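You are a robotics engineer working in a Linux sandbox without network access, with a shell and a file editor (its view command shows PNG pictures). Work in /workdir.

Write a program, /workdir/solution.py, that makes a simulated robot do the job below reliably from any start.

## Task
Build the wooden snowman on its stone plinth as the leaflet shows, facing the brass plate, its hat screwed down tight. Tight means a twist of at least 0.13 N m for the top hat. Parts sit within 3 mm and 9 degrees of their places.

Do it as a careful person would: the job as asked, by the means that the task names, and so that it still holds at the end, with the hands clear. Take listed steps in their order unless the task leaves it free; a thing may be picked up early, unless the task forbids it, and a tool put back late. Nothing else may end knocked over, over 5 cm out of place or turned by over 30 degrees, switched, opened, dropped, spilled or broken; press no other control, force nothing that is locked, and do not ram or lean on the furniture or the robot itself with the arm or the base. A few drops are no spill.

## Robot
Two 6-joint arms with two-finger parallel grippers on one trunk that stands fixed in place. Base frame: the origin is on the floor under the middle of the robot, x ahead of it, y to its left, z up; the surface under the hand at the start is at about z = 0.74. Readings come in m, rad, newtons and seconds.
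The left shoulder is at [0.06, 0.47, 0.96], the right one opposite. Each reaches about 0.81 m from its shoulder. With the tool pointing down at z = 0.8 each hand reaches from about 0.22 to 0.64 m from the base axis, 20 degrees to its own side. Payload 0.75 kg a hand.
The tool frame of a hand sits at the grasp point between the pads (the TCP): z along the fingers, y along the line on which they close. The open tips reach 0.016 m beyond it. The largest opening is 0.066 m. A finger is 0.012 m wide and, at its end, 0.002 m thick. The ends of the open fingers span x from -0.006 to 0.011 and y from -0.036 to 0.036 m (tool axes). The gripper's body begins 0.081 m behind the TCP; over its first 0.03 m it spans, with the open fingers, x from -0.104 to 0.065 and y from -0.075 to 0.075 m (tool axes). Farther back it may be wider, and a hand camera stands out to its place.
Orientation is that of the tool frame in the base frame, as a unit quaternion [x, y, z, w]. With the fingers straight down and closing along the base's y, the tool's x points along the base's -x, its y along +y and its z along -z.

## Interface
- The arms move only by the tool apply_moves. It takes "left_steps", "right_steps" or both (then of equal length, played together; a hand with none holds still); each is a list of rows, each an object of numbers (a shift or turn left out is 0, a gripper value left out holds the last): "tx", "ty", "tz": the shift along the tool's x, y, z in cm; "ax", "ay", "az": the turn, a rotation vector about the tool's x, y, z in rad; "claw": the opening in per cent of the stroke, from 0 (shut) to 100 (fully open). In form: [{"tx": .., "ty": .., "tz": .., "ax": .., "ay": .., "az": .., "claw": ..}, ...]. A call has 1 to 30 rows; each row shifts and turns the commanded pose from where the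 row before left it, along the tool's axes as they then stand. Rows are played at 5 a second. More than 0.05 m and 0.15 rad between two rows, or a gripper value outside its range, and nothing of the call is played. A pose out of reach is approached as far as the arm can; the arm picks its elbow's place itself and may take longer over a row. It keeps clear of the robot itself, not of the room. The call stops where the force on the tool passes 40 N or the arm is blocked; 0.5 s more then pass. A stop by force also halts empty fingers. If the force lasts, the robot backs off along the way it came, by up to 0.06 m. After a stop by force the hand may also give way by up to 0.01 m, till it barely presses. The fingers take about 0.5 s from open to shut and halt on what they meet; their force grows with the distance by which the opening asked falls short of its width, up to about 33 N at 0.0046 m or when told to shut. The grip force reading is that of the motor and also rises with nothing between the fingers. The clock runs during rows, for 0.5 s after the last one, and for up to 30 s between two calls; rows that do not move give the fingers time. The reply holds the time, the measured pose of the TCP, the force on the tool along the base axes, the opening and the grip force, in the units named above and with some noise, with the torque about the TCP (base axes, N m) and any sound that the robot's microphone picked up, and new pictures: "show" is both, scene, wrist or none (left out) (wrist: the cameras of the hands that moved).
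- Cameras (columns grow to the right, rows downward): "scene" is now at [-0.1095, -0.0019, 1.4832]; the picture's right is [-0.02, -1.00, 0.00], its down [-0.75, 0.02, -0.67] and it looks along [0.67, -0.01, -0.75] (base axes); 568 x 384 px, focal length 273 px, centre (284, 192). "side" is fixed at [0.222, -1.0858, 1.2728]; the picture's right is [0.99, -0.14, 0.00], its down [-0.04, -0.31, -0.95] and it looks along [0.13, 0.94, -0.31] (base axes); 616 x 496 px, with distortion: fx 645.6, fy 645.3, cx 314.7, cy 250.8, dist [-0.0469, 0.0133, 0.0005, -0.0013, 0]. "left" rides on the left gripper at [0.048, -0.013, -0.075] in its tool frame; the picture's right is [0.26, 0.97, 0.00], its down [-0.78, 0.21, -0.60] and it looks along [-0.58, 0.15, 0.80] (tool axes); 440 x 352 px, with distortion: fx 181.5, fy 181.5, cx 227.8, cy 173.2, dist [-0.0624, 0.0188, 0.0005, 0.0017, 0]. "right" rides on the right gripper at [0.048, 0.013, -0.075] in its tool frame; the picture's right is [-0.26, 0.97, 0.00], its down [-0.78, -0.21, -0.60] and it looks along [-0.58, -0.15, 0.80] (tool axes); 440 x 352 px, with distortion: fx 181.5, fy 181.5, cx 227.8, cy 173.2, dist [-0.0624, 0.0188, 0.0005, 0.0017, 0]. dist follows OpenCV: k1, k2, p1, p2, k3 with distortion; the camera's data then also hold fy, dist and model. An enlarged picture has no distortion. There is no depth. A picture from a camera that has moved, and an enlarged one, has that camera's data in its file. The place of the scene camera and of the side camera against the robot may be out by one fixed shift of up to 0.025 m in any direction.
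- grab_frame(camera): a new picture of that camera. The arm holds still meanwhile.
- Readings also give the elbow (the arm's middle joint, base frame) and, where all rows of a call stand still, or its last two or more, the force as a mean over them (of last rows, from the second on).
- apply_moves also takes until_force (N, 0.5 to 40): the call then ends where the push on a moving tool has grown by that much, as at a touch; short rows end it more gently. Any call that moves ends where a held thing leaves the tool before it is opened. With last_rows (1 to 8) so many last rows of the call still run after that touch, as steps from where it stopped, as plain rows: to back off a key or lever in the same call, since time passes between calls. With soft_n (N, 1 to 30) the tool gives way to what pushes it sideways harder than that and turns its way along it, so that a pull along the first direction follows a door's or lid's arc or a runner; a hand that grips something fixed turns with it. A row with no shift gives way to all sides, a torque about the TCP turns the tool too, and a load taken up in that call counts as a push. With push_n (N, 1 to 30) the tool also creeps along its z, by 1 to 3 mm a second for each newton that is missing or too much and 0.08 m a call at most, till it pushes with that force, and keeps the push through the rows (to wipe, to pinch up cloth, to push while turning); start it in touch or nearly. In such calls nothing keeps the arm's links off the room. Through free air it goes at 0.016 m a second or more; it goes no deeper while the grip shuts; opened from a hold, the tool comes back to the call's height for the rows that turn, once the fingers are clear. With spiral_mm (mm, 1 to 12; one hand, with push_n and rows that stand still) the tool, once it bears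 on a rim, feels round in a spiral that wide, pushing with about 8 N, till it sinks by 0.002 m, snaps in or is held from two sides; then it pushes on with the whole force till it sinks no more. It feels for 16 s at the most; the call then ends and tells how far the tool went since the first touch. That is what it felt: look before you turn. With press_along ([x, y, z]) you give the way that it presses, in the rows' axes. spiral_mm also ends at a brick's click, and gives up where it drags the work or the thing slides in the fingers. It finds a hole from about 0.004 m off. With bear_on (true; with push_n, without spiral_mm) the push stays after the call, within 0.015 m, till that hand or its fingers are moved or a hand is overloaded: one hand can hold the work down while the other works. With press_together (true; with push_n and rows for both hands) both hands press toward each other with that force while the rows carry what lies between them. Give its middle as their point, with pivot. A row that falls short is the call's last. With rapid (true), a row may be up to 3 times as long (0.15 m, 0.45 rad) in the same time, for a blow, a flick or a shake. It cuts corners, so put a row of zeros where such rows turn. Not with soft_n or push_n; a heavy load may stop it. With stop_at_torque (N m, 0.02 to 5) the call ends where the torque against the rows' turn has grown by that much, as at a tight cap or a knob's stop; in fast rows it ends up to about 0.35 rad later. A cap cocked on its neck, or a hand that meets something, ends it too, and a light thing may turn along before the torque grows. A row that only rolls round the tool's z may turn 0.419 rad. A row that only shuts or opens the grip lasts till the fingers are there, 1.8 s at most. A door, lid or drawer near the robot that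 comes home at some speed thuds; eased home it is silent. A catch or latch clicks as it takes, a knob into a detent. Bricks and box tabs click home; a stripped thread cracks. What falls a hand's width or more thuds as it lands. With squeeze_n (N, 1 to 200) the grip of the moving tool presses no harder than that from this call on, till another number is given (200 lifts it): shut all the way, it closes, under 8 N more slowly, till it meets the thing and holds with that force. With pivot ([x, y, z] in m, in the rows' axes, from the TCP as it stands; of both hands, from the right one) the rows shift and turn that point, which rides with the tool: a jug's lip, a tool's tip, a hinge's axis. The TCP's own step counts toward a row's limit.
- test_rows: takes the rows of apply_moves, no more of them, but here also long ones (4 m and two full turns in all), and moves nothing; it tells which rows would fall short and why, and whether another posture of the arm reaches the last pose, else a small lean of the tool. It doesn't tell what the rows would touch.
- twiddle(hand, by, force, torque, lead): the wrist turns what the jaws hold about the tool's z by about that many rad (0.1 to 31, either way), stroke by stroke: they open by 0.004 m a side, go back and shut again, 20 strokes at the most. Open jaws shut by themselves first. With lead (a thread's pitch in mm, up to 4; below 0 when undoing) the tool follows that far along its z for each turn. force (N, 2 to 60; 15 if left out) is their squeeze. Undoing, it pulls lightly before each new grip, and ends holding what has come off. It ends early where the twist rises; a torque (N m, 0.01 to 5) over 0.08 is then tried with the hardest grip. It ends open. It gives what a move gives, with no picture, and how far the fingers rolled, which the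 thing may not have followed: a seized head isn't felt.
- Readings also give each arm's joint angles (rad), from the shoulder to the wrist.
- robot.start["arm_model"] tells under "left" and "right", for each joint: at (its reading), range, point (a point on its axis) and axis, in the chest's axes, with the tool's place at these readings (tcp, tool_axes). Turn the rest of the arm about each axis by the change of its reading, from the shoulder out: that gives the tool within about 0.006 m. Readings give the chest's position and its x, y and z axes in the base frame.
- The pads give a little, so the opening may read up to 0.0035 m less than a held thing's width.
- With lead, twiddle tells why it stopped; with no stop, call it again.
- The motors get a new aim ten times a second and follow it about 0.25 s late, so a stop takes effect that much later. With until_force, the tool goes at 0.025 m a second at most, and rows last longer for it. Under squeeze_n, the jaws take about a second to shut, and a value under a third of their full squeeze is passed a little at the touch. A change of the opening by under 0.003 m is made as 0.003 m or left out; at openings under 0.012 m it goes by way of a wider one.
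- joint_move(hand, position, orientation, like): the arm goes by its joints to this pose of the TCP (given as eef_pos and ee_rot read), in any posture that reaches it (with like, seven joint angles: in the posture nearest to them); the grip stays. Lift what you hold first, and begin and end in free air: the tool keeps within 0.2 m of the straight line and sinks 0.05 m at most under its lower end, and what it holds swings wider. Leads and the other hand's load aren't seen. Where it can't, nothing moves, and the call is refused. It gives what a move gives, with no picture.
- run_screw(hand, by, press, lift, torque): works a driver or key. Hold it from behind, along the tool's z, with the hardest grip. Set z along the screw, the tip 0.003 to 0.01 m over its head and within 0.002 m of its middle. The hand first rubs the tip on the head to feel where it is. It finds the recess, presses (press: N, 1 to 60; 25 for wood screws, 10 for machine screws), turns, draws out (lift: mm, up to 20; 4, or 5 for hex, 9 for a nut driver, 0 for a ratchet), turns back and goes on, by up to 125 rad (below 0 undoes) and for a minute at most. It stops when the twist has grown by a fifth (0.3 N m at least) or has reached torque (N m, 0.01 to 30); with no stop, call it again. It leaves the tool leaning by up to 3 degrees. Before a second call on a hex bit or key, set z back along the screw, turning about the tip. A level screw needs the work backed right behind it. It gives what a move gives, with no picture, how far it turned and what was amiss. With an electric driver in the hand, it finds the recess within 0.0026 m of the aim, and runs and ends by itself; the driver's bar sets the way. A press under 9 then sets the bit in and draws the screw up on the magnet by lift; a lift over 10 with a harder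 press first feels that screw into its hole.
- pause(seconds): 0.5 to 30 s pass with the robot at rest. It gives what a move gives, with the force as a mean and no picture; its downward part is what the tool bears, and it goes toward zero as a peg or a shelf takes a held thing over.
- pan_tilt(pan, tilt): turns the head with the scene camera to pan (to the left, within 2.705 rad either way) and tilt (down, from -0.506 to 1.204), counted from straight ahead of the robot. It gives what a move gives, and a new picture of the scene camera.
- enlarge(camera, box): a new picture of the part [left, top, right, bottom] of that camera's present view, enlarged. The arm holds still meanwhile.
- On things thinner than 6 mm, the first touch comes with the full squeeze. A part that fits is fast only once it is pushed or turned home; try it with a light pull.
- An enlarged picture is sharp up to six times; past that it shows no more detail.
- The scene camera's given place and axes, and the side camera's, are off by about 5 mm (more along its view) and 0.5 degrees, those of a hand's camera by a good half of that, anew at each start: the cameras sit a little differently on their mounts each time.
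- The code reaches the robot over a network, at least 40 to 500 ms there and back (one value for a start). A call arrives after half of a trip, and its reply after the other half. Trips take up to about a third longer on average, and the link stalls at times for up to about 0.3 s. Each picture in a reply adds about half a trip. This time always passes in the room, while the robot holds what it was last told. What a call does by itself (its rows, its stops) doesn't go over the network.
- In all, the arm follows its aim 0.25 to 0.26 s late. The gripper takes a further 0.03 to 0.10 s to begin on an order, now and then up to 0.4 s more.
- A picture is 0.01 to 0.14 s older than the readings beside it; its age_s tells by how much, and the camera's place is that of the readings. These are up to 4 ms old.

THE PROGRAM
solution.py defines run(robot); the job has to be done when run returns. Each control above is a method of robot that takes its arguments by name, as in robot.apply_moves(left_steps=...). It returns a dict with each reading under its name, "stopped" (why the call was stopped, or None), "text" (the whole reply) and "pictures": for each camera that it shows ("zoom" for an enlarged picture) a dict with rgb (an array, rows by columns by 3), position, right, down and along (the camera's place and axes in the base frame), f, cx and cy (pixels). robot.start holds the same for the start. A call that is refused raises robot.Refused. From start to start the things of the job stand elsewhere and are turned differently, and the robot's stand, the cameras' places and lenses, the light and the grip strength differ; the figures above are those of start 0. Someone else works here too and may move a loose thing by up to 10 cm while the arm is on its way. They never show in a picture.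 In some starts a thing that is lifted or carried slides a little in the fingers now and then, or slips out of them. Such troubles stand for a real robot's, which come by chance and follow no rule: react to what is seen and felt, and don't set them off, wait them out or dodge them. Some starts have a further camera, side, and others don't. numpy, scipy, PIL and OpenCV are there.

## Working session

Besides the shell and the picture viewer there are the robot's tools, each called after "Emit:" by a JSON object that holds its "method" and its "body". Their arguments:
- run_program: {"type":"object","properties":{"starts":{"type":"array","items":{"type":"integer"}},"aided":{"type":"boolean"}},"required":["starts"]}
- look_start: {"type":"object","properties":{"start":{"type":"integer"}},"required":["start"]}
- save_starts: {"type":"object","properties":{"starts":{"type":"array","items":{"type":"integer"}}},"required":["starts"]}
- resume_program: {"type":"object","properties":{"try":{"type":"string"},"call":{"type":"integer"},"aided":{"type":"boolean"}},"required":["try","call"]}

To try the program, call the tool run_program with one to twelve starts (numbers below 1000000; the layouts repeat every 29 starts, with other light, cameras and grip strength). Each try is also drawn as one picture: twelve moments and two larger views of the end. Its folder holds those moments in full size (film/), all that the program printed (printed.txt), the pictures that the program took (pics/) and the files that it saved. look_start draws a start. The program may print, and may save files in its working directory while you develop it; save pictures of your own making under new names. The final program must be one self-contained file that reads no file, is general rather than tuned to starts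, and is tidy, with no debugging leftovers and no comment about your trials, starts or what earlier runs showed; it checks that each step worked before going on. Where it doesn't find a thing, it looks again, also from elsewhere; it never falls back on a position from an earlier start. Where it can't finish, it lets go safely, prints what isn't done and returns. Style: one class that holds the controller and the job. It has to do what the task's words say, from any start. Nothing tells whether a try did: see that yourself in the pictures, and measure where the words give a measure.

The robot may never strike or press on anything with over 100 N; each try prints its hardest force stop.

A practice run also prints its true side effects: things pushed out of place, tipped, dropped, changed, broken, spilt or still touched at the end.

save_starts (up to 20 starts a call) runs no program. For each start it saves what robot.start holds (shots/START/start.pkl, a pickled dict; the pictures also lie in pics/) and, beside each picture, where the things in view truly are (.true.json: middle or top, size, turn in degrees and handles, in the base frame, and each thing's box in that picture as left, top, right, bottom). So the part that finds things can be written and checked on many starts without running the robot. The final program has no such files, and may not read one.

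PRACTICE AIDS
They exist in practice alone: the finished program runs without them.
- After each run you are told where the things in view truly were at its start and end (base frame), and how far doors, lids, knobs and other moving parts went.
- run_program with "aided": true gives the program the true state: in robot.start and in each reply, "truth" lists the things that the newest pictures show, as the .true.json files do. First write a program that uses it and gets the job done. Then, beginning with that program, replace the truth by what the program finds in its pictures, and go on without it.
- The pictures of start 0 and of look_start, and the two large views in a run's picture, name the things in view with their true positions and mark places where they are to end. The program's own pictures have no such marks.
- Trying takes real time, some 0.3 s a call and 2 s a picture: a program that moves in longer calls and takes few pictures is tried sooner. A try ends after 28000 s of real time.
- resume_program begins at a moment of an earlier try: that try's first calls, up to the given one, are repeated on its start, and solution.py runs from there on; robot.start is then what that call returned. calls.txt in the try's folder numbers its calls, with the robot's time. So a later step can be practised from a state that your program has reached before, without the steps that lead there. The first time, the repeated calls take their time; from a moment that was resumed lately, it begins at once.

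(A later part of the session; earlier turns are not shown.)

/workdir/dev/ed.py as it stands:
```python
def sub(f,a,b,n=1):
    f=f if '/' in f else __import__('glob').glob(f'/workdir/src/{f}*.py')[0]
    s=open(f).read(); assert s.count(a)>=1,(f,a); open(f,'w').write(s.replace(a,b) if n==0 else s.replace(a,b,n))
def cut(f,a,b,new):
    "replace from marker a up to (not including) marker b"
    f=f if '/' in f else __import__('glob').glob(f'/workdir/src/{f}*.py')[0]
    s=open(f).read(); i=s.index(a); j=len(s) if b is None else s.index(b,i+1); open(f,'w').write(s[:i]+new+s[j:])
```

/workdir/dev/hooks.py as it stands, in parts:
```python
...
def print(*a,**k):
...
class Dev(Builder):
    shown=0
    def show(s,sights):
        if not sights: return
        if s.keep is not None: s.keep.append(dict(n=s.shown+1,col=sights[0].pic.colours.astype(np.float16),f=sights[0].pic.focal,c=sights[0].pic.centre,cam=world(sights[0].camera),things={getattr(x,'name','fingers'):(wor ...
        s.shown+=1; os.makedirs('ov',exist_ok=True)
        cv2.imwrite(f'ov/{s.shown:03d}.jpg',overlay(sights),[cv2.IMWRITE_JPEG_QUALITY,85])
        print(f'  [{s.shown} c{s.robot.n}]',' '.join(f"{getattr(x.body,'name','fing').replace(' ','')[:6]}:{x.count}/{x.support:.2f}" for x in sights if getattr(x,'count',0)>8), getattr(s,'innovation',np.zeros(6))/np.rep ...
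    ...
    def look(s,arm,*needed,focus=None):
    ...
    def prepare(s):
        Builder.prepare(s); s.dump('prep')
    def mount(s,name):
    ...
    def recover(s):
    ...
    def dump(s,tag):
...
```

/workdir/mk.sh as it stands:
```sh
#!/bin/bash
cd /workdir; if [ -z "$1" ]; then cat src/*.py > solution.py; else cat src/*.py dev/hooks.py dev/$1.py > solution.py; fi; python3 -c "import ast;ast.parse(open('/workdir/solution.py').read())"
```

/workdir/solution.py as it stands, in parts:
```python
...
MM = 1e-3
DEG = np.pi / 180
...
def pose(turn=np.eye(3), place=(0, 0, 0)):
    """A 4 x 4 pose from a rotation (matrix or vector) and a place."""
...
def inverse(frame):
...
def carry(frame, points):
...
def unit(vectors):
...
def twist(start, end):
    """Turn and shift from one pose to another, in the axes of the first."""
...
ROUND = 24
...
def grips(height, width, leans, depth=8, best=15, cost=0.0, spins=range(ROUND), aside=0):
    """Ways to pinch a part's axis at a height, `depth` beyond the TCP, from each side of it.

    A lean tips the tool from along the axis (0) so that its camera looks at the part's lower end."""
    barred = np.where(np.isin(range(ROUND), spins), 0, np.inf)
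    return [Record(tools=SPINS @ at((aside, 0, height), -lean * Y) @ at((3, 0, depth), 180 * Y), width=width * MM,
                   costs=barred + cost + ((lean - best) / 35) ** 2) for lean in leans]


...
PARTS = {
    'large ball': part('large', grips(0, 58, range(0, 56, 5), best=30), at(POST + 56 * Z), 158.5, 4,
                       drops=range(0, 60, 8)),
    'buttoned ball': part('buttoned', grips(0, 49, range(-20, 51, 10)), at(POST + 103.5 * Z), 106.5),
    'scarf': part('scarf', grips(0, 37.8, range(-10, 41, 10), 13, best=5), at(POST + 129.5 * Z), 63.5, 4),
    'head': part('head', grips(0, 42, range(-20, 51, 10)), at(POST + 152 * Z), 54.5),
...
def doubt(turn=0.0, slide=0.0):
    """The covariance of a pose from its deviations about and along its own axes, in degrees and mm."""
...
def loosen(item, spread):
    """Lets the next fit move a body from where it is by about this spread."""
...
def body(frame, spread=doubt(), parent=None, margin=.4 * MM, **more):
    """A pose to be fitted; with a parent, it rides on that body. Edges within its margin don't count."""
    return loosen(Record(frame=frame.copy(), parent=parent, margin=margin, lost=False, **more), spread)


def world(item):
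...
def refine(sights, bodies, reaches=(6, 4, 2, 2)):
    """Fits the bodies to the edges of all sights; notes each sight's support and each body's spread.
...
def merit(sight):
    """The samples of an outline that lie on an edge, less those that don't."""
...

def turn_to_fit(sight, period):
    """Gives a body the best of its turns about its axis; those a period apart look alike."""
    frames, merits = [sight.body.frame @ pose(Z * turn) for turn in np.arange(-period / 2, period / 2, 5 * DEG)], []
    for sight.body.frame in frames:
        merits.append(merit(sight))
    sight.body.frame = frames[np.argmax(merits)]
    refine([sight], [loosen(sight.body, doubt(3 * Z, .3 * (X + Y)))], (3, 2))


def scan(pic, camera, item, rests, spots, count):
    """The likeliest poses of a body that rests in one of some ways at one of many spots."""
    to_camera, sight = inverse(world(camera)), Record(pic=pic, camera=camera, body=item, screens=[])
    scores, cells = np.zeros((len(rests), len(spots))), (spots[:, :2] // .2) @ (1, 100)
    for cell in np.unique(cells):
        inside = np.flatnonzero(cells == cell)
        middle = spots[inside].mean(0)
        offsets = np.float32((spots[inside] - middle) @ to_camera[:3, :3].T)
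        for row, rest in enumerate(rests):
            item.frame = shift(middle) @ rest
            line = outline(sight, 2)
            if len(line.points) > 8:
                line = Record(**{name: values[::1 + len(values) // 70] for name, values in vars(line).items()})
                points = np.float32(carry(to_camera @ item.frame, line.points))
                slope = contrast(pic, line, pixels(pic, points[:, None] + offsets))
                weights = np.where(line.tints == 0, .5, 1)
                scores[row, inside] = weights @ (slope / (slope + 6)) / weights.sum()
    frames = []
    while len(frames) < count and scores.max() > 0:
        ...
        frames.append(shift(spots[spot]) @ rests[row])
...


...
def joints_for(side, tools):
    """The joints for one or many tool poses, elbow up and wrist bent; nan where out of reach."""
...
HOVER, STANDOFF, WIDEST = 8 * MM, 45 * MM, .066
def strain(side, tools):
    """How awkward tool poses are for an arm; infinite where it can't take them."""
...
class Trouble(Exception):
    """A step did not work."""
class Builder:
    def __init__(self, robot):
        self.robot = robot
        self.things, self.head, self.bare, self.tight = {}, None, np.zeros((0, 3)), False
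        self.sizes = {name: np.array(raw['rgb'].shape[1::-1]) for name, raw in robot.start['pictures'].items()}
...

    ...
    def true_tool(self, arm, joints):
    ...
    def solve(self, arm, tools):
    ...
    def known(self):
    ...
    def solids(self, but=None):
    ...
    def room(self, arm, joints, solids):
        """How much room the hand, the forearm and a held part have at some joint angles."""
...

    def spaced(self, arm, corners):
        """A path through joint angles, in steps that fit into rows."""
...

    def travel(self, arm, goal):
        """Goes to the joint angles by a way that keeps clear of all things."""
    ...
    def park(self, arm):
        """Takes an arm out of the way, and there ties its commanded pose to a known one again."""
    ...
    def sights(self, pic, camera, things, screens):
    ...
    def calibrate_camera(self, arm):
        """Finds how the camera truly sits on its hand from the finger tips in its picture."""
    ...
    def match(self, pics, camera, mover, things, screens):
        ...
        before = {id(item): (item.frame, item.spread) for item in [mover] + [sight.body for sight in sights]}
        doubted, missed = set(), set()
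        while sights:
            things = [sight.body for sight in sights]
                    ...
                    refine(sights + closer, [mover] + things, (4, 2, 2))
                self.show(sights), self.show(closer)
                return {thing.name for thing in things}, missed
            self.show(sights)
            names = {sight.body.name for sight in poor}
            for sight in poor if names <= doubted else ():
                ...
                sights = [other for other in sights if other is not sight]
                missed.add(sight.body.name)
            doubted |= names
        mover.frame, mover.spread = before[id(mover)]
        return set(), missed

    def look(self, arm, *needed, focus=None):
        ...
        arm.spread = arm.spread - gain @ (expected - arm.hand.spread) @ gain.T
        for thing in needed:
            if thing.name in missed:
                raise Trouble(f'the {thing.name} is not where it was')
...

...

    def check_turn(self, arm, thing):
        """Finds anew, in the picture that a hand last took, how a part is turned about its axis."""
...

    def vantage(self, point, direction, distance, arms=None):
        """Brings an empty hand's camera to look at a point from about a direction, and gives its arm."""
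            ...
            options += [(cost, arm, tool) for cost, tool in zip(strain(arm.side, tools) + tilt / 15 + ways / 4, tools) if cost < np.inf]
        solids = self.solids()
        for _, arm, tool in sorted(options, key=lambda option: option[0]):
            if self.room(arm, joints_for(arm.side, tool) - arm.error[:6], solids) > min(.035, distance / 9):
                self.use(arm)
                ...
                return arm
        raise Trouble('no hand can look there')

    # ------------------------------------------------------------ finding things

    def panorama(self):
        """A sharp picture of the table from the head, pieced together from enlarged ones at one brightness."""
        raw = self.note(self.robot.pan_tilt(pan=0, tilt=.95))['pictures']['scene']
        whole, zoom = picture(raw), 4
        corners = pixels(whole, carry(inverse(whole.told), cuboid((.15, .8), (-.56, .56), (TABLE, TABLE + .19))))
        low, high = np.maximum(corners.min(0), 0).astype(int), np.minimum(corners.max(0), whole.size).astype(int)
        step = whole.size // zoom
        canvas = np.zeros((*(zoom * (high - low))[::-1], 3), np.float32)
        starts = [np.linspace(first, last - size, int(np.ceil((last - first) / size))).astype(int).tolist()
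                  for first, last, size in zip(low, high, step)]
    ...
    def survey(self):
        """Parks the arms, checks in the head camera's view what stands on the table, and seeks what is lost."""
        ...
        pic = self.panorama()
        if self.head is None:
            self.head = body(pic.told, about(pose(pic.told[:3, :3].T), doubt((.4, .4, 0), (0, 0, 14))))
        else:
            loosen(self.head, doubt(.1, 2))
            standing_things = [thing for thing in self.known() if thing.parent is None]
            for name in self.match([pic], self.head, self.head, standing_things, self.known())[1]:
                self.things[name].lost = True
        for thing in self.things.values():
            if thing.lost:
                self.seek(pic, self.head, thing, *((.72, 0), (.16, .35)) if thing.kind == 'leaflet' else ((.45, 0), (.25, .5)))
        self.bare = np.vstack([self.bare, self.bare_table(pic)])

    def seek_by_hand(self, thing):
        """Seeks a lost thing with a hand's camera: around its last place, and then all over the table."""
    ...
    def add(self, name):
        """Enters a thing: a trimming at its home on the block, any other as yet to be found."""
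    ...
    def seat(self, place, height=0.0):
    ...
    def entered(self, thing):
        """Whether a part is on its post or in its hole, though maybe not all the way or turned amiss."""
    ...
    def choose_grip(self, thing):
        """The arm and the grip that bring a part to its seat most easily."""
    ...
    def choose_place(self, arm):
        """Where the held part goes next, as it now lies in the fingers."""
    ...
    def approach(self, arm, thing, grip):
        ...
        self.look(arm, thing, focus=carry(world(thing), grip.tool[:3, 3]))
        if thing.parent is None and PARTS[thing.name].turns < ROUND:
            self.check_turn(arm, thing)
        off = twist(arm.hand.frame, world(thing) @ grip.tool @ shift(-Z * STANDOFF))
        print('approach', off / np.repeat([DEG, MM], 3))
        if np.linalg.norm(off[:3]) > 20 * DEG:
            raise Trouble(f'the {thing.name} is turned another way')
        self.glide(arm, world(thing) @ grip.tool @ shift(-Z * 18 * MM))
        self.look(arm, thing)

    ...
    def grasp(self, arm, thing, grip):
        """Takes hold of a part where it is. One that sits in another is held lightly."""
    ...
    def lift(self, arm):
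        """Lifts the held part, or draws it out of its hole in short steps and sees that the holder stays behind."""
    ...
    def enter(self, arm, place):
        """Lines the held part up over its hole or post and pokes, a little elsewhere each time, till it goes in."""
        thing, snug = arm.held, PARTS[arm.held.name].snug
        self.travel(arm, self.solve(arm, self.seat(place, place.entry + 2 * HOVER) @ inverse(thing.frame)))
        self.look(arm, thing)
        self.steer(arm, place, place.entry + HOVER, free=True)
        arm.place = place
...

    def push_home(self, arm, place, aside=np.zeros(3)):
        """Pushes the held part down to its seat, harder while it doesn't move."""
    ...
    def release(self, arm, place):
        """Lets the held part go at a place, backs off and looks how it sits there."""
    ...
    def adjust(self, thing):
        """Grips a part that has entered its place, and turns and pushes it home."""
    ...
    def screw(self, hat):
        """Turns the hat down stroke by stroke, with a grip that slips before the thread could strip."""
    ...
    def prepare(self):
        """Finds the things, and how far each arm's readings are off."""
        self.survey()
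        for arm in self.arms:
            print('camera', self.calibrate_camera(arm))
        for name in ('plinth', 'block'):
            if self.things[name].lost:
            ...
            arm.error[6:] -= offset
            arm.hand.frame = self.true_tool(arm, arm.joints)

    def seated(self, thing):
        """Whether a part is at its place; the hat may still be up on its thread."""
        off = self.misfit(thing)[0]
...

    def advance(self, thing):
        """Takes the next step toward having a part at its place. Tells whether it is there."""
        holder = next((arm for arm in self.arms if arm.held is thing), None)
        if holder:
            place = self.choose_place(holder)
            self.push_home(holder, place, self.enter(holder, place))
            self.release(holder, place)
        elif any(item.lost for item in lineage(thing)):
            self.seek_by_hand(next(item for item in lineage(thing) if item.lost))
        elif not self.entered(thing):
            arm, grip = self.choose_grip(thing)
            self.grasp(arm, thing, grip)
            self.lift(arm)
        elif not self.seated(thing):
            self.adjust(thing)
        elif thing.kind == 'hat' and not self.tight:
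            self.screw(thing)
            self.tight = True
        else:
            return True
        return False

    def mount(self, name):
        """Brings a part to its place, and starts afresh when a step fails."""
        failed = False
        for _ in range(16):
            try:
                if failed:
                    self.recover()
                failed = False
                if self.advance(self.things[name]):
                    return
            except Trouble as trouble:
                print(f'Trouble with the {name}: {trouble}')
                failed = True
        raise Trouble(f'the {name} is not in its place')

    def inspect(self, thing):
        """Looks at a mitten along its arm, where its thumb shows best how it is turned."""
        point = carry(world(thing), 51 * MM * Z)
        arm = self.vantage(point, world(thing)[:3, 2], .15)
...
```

```bash
cd /workdir; cat > p1.py <<'EOF'
exec(open('/workdir/dev/ed.py').read())
cut('d_fit','def turn_to_fit','def scan','''def turn_to_fit(sight, period, trust=0.0):
    """Gives a body the best of its turns about its axis; those a period apart look alike.
    Its present turn counts as so many good samples."""
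    turns = np.arange(-period / 2, period / 2, 5 * DEG)
    frames, merits = [sight.body.frame @ pose(Z * turn) for turn in turns], []
    for sight.body.frame in frames:
        merits.append(merit(sight))
    sight.body.frame = frames[np.argmax(merits + trust * np.exp(-(turns / (15 * DEG)) ** 2))]
    refine([sight], [loosen(sight.body, doubt(3 * Z, .3 * (X + Y)))], (3, 2))


''')
sub('d_fit','lost=False, **more','lost=False, amiss=False, **more')
sub('h_see','''        doubted, missed = set(), set()
''','''        doubted, missed = set(), set()
''')
sub('h_see','''                missed.add(sight.body.name)
''','''                missed.add(sight.body.name)
                sight.body.amiss |= sight.support < .35 and sight.count > 15
''')
sub('h_see','''                self.show(sights), self.show(closer)
                return''','''                self.show(sights), self.show(closer)
                for sight in sights:
                    sight.body.amiss &= sight.count <= 15
                return''')
cut('h_see','        for thing in needed:\n            if thing.name in missed','    def show','''        tall = [self.things[name] for name in ('plinth', 'block') if self.things[name].amiss]
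        for thing in [*needed, *tall]:
            if thing.name in missed:
                raise Trouble(f'the {thing.name} is not where it was')
        return found

''')
cut('h_see','    def check_turn','    def vantage','')
sub('h_see','''        raise Trouble('no hand can look there')
''','''        raise Trouble('no hand can look there')

    def inspect(self, thing):
        """Looks at a part from a safe distance along its axis, and finds anew how it is turned about that axis."""
        frame, turns = world(thing), PARTS[thing.name].turns
        point, seated = carry(frame, PARTS[thing.name].grips[0].point), self.entered(thing)
        direction = frame[:3, 2] if seated else unit(Z - .5 * frame[:3, 1] * (thing.kind in ('buttoned', 'head')))
        arm = self.vantage(point, direction, .15 if seated else .2)
        self.look(arm, thing, focus=point)
        if turns < ROUND and not thing.parent is self.things['block']:
            turn_to_fit(self.sights(arm.view, arm.camera, [thing], self.known() + [arm.fingers])[0], 2 * np.pi / turns, 4)
        print('inspect', thing.name, twist(frame, world(thing)) / np.repeat([DEG, MM], 3), np.sqrt(thing.spread[2, 2]) / DEG)
''')
sub('c_parts','''                   costs=barred + cost + ((lean - best) / 35) ** 2) for lean in leans]''','''                   point=Z * height * MM, costs=barred + cost + ((lean - best) / 35) ** 2) for lean in leans]''')
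sub('j_hands','''        if thing.parent is None and PARTS[thing.name].turns < ROUND:
            self.check_turn(arm, thing)
''','')
sub('j_hands','''        if np.linalg.norm(off[:3]) > 20 * DEG:
            raise Trouble(f'the {thing.name} is turned another way')
''','''        if np.linalg.norm(off[:3]) > 20 * DEG or np.linalg.norm(off[3:]) > 20 * MM:
            raise Trouble(f'the {thing.name} lies otherwise than it did')
''')
sub('j_hands','''        self.travel(arm, self.solve(arm, self.seat(place, place.entry + 2 * HOVER) @ inverse(thing.frame)))
        self.look(arm, thing)
''','''        for height in (place.entry + STANDOFF, place.entry + 2 * HOVER):
            tool = self.seat(place, height) @ inverse(thing.frame)
            if height < place.entry + STANDOFF or self.roomy(arm, tool, 15 * MM):
                self.travel(arm, self.solve(arm, tool))
                self.look(arm, thing)
''')
sub('g_builder','''    def spaced(self''','''    def roomy(self, arm, tool, need):
        """Whether the hand can take a pose and has so much room there."""
        joints = joints_for(arm.side, tool) - arm.error[:6]
        return strain(arm.side, tool) < np.inf and self.room(arm, joints, self.solids(but=arm.held)) > need

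    def spaced(self''')
sub('h_see','''        solids = self.solids()
        for _, arm, tool in sorted(options, key=lambda option: option[0]):
            if self.room(arm, joints_for(arm.side, tool) - arm.error[:6], solids) > min(.035, distance / 9):''','''        for _, arm, tool in sorted(options, key=lambda option: option[0]):
            if self.roomy(arm, tool, min(.035, distance / 9)):''')
sub('h_t','''        for thing in self.things.values():
            if thing.lost:
''','''        for thing in self.things.values():
            thing.amiss = False
            if thing.lost:
''')
cut('k_job','    def advance',None,'''    def advance(self, thing):
        """Takes the next step toward having a part at its place. Tells whether it is there."""
        holder = next((arm for arm in self.arms if arm.held is thing), None)
        lost = [other for other in self.things.values() if other.lost and other.kind != 'leaflet']
        if any(other.amiss for other in self.known() if other.parent is None):
            self.survey()
        elif lost:
            self.seek_by_hand(lost[0])
        elif holder:
            place = self.choose_place(holder)
            self.push_home(holder, place, self.enter(holder, place))
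            self.release(holder, place)
        elif not self.entered(thing):
            self.inspect(thing)
            arm, grip = self.choose_grip(thing)
            self.grasp(arm, thing, grip)
            self.lift(arm)
        elif not self.seated(thing):
            self.adjust(thing)
        elif thing.kind == 'hat' and not self.tight:
            self.screw(thing)
            self.tight = True
        else:
            return True
        return False

    def persist(self, step, *arguments):
        """Repeats a step till it tells that its work is done, and starts afresh when it fails."""
        failures = []
        for _ in range(30):
            try:
                if self.shaken:
                    self.recover()
                self.shaken = False
                if step(*arguments):
                    return
            except Trouble as trouble:
                print(f'Starting afresh: {trouble}.')
                self.shaken, failures = True, failures + [trouble]
                if len(failures) > 7:
                    break
        raise Trouble(failures[-1] if failures else 'the work does not get on')

    def mount(self, name):
        self.persist(self.advance, self.things[name])

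    def confirm(self, thing):
        """Looks at a mitten again, which other work may have jostled, and sets it right. Tells whether it was."""
        thing.spread = thing.spread + doubt(8 * Z)
        self.inspect(thing)
        if self.seated(thing):
            return True
        self.mount(thing.name)
        return False

    def build(self):
        self.persist(self.prepare)
        for name in PARTS:
            self.mount(name)
            self.dump(name)
        for name in ('left arm', 'right arm'):
            self.persist(self.confirm, self.things[name])
        for arm in self.arms:
            self.park(arm)
''')
sub('g_builder','''self.things, self.head, self.bare, self.tight = {}, None, np.zeros((0, 3)), False''','''self.things, self.head, self.bare = {}, None, np.zeros((0, 3))
        self.tight = self.shaken = False''')
sub('k_job','''        self.survey()
        for arm in self.arms:
            print('camera', self.calibrate_camera(arm))
''','''        if self.head is None:
            self.survey()
            for arm in self.arms:
                print('camera', self.calibrate_camera(arm))
''')
sub('k_job','''            arm.hand.frame = self.true_tool(arm, arm.joints)

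    def seated''','''            arm.hand.frame = self.true_tool(arm, arm.joints)
        return True

    def seated''')
sub('/workdir/dev/hooks.py',"Builder.prepare(s); s.dump('prep')","Builder.prepare(s); s.dump('prep'); return True")
EOF
python3 p1.py && ./mk.sh full && python3 -c "import ast;ast.parse(open('solution.py').read())"
```

```text
(no output)
```

Emit:
{"method": "run_program", "body": {"starts": [3]}}

```text
start 3: the program ran to its end; ended at 1223 s after 984 calls; force stops 0; side effects: none; picture: runs/034_start3/film.png
truly, at the start (base frame, m): stone plinth middle [0.304, 0.054, 0.834], turned -107.0 degrees; large snowball middle [0.369, 0.303, 0.766], turned 71.0 degrees; buttoned snowball middle [0.474, 0.246, 0.762], turned -30.0 degrees; snowman head middle [0.468, 0.166, 0.758], turned 30.0 degrees; scarf ring middle [0.332, 0.214, 0.744], turned -99.0 degrees; earmuff band middle [0.383, -0.178, 0.783], turned -106.0 degrees; carrot nose middle [0.267, -0.109, 0.788], turned -106.0 degrees; mitten arm middle [0.343, -0.13, 0.784], turned -106.0 degrees; mitten arm middle [0.324, -0.198, 0.784], turned -106.0 degrees; toy broom middle [0.442, -0.159, 0.806], turned -106.0 degrees; tall fir tree middle [0.425, -0.226, 0.798], turned -106.0 degrees; top hat middle [0.241, 0.249, 0.756], turned 83.0 degrees; trimmings block middle [0.358, -0.171, 0.771], turned -106.0 degrees; leaflet middle [0.625, -0.026, 0.873], turned -94.0 degrees; big white pom-pom middle [0.48, -0.507, 0.778], turned -90.0 degrees; big red pom-pom middle [0.545, -0.507, 0.778], turned -90.0 degrees
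truly, at the end (base frame, m): stone plinth middle [0.304, 0.054, 0.834], turned -107.0 degrees; large snowball middle [0.317, 0.049, 0.798], turned 72.0 degrees; buttoned snowball middle [0.318, 0.049, 0.845], turned -108.0 degrees; snowman head middle [0.317, 0.049, 0.894], turned -109.0 degrees; scarf ring middle [0.318, 0.049, 0.871], turned 72.0 degrees; earmuff band middle [0.317, 0.05, 0.9], turned -110.0 degrees; carrot nose middle [0.286, 0.06, 0.899], turned -111.0 degrees; mitten arm middle [0.325, 0.098, 0.778], turned 116.0 degrees; mitten arm middle [0.307, 0.012, 0.866], turned -103.0 degrees; toy broom middle [0.293, 0.128, 0.814], turned -168.0 degrees; tall fir tree middle [0.251, -0.001, 0.806], turned -77.0 degrees; top hat middle [0.318, 0.049, 0.932], turned 118.0 degrees; leaflet middle [0.625, -0.026, 0.873], turned -94.0 degrees; trimmings block middle [0.358, -0.17, 0.771], turned -106.0 degrees; big white pom-pom middle [0.48, -0.507, 0.778], turned -90.0 degrees; big green pom-pom middle [0.48, -0.573, 0.778], turned -90.0 degrees
```

```bash
cd /workdir; cat lg.sh; ./lg.sh 034 1000 150 | grep -v -E "^(steer|draw|   twist|width|hat |take|approach)" | head -230
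```

```text
#!/bin/bash
# lg.sh run [tail]: the log without fit lines
d=$(ls -d /workdir/runs/$1* | tail -1); grep -v -e '^  \[' -e 'joints off' $d/log.txt | cut -c1-${3:-170} | tail -${2:-60}
seek plinth [0.9]
seek block [0.82, 0.82, 0.52, 0.48, 0.35, 0.54, 0.36, 0.21, 0.23, 0.34, 0.33, 0.32]
seek leaflet [0.73, 1.0]
seek large ball [1.0]
seek buttoned ball [0.52, 0.97]
seek scarf [0.92]
seek head [0.63, 0.94]
seek hat [0.74, 0.73, 0.39, 0.4, 0.35, 0.43, 0.0, 0.29, 0.38, 0.33, 0.3, 0.28]
camera True
camera True
offset [-0.  0.  0.] [array([ 0.02,  0.01, -0.01, -0.04,  0.03, -0.04,  0.  , -0.  ,  0.  ]), array([ 0.01,  0.01, -0.  , -0.06,  0.01,  0.05, -0.01, 
===== large ball c 27 t 
inspect large ball [ 0.    0.    7.66 -0.02 -0.27  0.  ] 1.1252088431990221
PLAN large ball 2.5825108564089394 left 50.00000000000001 0.058
in hand [ 0.15  0.85  0.01 -0.99  0.25  0.12] 0.055
PLACE 0 12 2.2092863963569904
left [-0.08 -0.04  0.07  0.03  0.11  0.55]
MISFIT large ball [-0.08 -0.04  0.07  0.03  0.11  0.55]
===== buttoned ball c 80 t 
inspect buttoned ball [ 0.    0.   -0.52  0.08  0.12  0.  ] 0.38089753701646806
PLAN buttoned ball 0.6309854079560975 left 30.000000000000004 0.049
in hand [ 0.18  0.05  0.11 -0.02  0.34  0.1 ] 0.0472
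PLACE 0 0 0.52364187338874
left [0.17 0.16 0.18 0.08 0.01 0.56]
MISFIT buttoned ball [0.17 0.16 0.18 0.08 0.01 0.56]
===== scarf c 128 t 
inspect scarf [ 0.    0.    4.32  0.03 -0.53  0.  ] 1.2968271360596941
PLAN scarf 0.8184186512355467 left 0.0 0.0378
in hand [ 0.12 -0.06 -0.03 -0.15  0.36 -0.1 ] 0.0362
PLACE 0 18 0.17680008468727598
left [-0.08 -0.06 -0.07 -0.    0.01  0.02]
MISFIT scarf [-0.08 -0.06 -0.07 -0.    0.01  0.02]
===== head c 175 t 
inspect head [ 0.    0.    0.76 -0.34 -0.08  0.  ] 0.5603037257394802
PLAN head 0.02040816326530612 left 19.999999999999993 0.042
in hand [ 0.04  1.02  0.    1.73 -0.02  0.41] 0.0403
PLACE 0 0 0.0
left [ 0.12  0.4   0.17 -0.02 -0.11  0.43]
MISFIT head [ 0.12  0.4   0.17 -0.02 -0.11  0.43]
===== nose c 217 t 
inspect nose [-0.22 -0.38  0.01  0.21 -0.07 -0.08] 1.038662283290179
PLAN nose 4.301345650528037 right 90.00000000000001 0.012400000000000001
in hand [-0.37 -0.29 -0.3   0.01 -0.36  0.06] 0.0113
PLACE 0 22 0.37911752463628523
Starting afresh: the nose is not where it was.
in hand [ 0.82  0.86  0.34 -0.31 -2.91  1.27] 0.0112
PLACE 0 22 0.4774488358373066
left [-0.06 -0.37  0.27  0.01  0.    0.92]
MISFIT nose [ 0.02  0.24  0.   -0.02  0.49  1.04]
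===== left arm c 318 t 
inspect left arm [ 0.17 -0.84 -0.21 -0.1  -0.09  0.32] 0.9681357739988316
PLAN left arm 0.02040816326530612 right 19.999999999999993 0.014
in hand [ 0.32 -0.07 -0.01 -0.35 -0.48 -0.22] 0.013
PLACE 0 0 0.0
left [ 0.61  0.91  0.03  0.01 -0.01 -2.36]
MISFIT left arm [ 1.12  1.01 -0.16 -0.2   0.1  -1.9 ]
===== right arm c 380 t 
inspect right arm [ 0.09 -0.04  0.44  1.04 -0.36 -0.  ] 0.9147203638081502
PLAN right arm 1.115776879354024 left 30.000000000000004 0.014
in hand [ 0.04  0.04  0.05  0.44  0.93 -0.43] 0.013
PLACE 0 0 0.0
Starting afresh: the right arm is not where it was.
MISFIT right arm [ 0.71  0.4  -0.04  0.43  0.13 -1.01]
===== earmuffs c 498 t 
inspect earmuffs [ 0.3   0.1  -2.96  0.17 -0.17 -0.03] 0.24675937196763797
PLAN earmuffs 2.1782824154327116 right 19.999999999999993 0.057
in hand [ 0.25 -1.23 -0.97  0.03  1.95 -1.01] 0.0583
PLACE 0 0 1.6280842726359563
left [-0.49  0.44  0.54 -0.08  0.01  0.41]
MISFIT earmuffs [-0.49  0.44  0.54 -0.08  0.01  0.41]
===== hat c 558 t 
inspect hat [ 0.    0.   -0.   -0.01  0.02  0.  ] 8.098733587196254
PLAN hat 0.8852040816326532 left 25.000000000000004 0.0305
in hand [ 0.29  0.39  0.02 -0.24  0.18 -0.03] 0.0286
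PLACE 0 15 0.37500000000000006
left [-0.32 -0.5  -0.18 -0.05  0.01  4.48]
MISFIT hat [-0.32 -0.5  -0.   -0.05  0.01  0.  ]
STROKE 0.7668110496993936 left 0.0 5.497787143782138
   rise 0.17360020409279145
   rise 0.15881051461077084
   rise 0.17392315589886423
   rise 0.1804235283545661
   rise 0.1922610420580879
   rise 0.22571979455173588
MISFIT hat [ 0.06 -0.27 -0.    0.04 -0.02  0.98]
===== tree c 691 t 
inspect tree [ 0.09 -0.07 -0.04 -0.07 -0.1   0.03] 5.309552735363884
PLAN tree 0.29920753078359846 right 30.000000000000004 0.0232
in hand [-0.59 -0.23 -0.09  0.53 -0.62 -4.33] 0.0217
PLACE 0 2 0.16883457718990152
left [-0.38  0.43 -0.08  0.04  0.01  0.06]
MISFIT tree [-0.38  0.43 -0.    0.04  0.01  0.06]
===== broom c 756 t 
inspect broom [ 0.1  -0.01  0.13 -0.12 -0.18  0.03] 5.818068257330428
PLAN broom 3.0227527434844523 left 50.00000000000001 0.012400000000000001
in hand [ 2.33 -2.52  0.3   3.99  3.89  0.65] 0.0127
PLACE 0 20 0.0
left [-0.95 -0.85 -0.25 -0.01  0.03 -1.74]
MISFIT broom [-0.95 -0.85 -0.   -0.01  0.03 -1.74]
inspect left arm [ 1.3  -0.58  1.62  0.15 -0.02  0.21] 0.9435634196424045
MISFIT left arm [ 0.15  3.39 10.5   0.03  0.2   1.  ]
===== left arm c 836 t 
MISFIT left arm [ 0.15  3.39 10.5   0.03  0.2   1.  ]
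left [ 0.25  0.48 -0.06  0.01 -0.01 -1.89]
MISFIT left arm [ 0.53  0.62  0.16  0.04  0.36 -1.49]
inspect left arm [-1.33  2.19 -6.23  0.34  0.32  0.72] 1.0348934726240575
MISFIT left arm [-0.87  2.84 -6.04  0.24  0.48 -1.03]
===== left arm c 862 t 
MISFIT left arm [-0.87  2.84 -6.04  0.24  0.48 -1.03]
left [ 0.15  0.73  0.52  0.02  0.   -1.87]
MISFIT left arm [ 0.4   0.96  0.76  0.18  0.4  -1.4 ]
inspect left arm [-1.19  1.6   0.87  0.19  0.04  1.52] 0.8969433264630257
MISFIT left arm [-0.88  2.55  1.7   0.4   0.54  0.1 ]
Starting afresh: the right arm is not where it was.
Starting afresh: the right arm is not where it was.
Starting afresh: the right arm is not where it was.
Starting afresh: the right arm is not where it was.
Starting afresh: the right arm is not where it was.
Starting afresh: the right arm is not where it was.
Starting afresh: the right arm is not where it was.
Starting afresh: the right arm is not where it was.
Traceback (most recent call last):
  File "solution.py", line 1696, in run
    try: b.build()
         ~~~~~~~^^
  File "solution.py", line 1622, in build
    self.persist(self.confirm, self.things[name])
    ~~~~~~~~~~~~^^^^^^^^^^^^^^^^^^^^^^^^^^^^^^^^^
  File "solution.py", line 1602, in persist
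    raise Trouble(failures[-1] if failures else 'the work does not get on')
<run_path>.Trouble: the right arm is not where it was

MISFIT large ball [-0.   -0.07 -0.02 -0.19  0.13  0.19]
MISFIT buttoned ball [0.24 0.6  0.88 0.31 0.33 0.07]
MISFIT scarf [ 0.22 -0.76 -0.67 -0.39  0.36  0.39]
MISFIT head [-0.44  0.41 -1.23  0.27  0.12  0.22]
MISFIT nose [ 5.05  0.04  0.   -0.46  0.55  2.04]
MISFIT left arm [-1.18  2.54  1.76  0.35  0.51 -0.12]
MISFIT right arm [ 0.87  0.6   0.16  0.32  0.17 -1.38]
MISFIT earmuffs [ 0.25 -0.67 -2.15  0.22 -0.16  0.43]
MISFIT hat [-0.04 -0.7  -0.    0.34 -0.02  0.5 ]
MISFIT tree [ 0.31  0.49  0.    0.44 -0.46  0.07]
MISFIT broom [-1.06 -1.01 -0.    0.04  0.   -0.24]
END 1021.7762508392334 [] True
```

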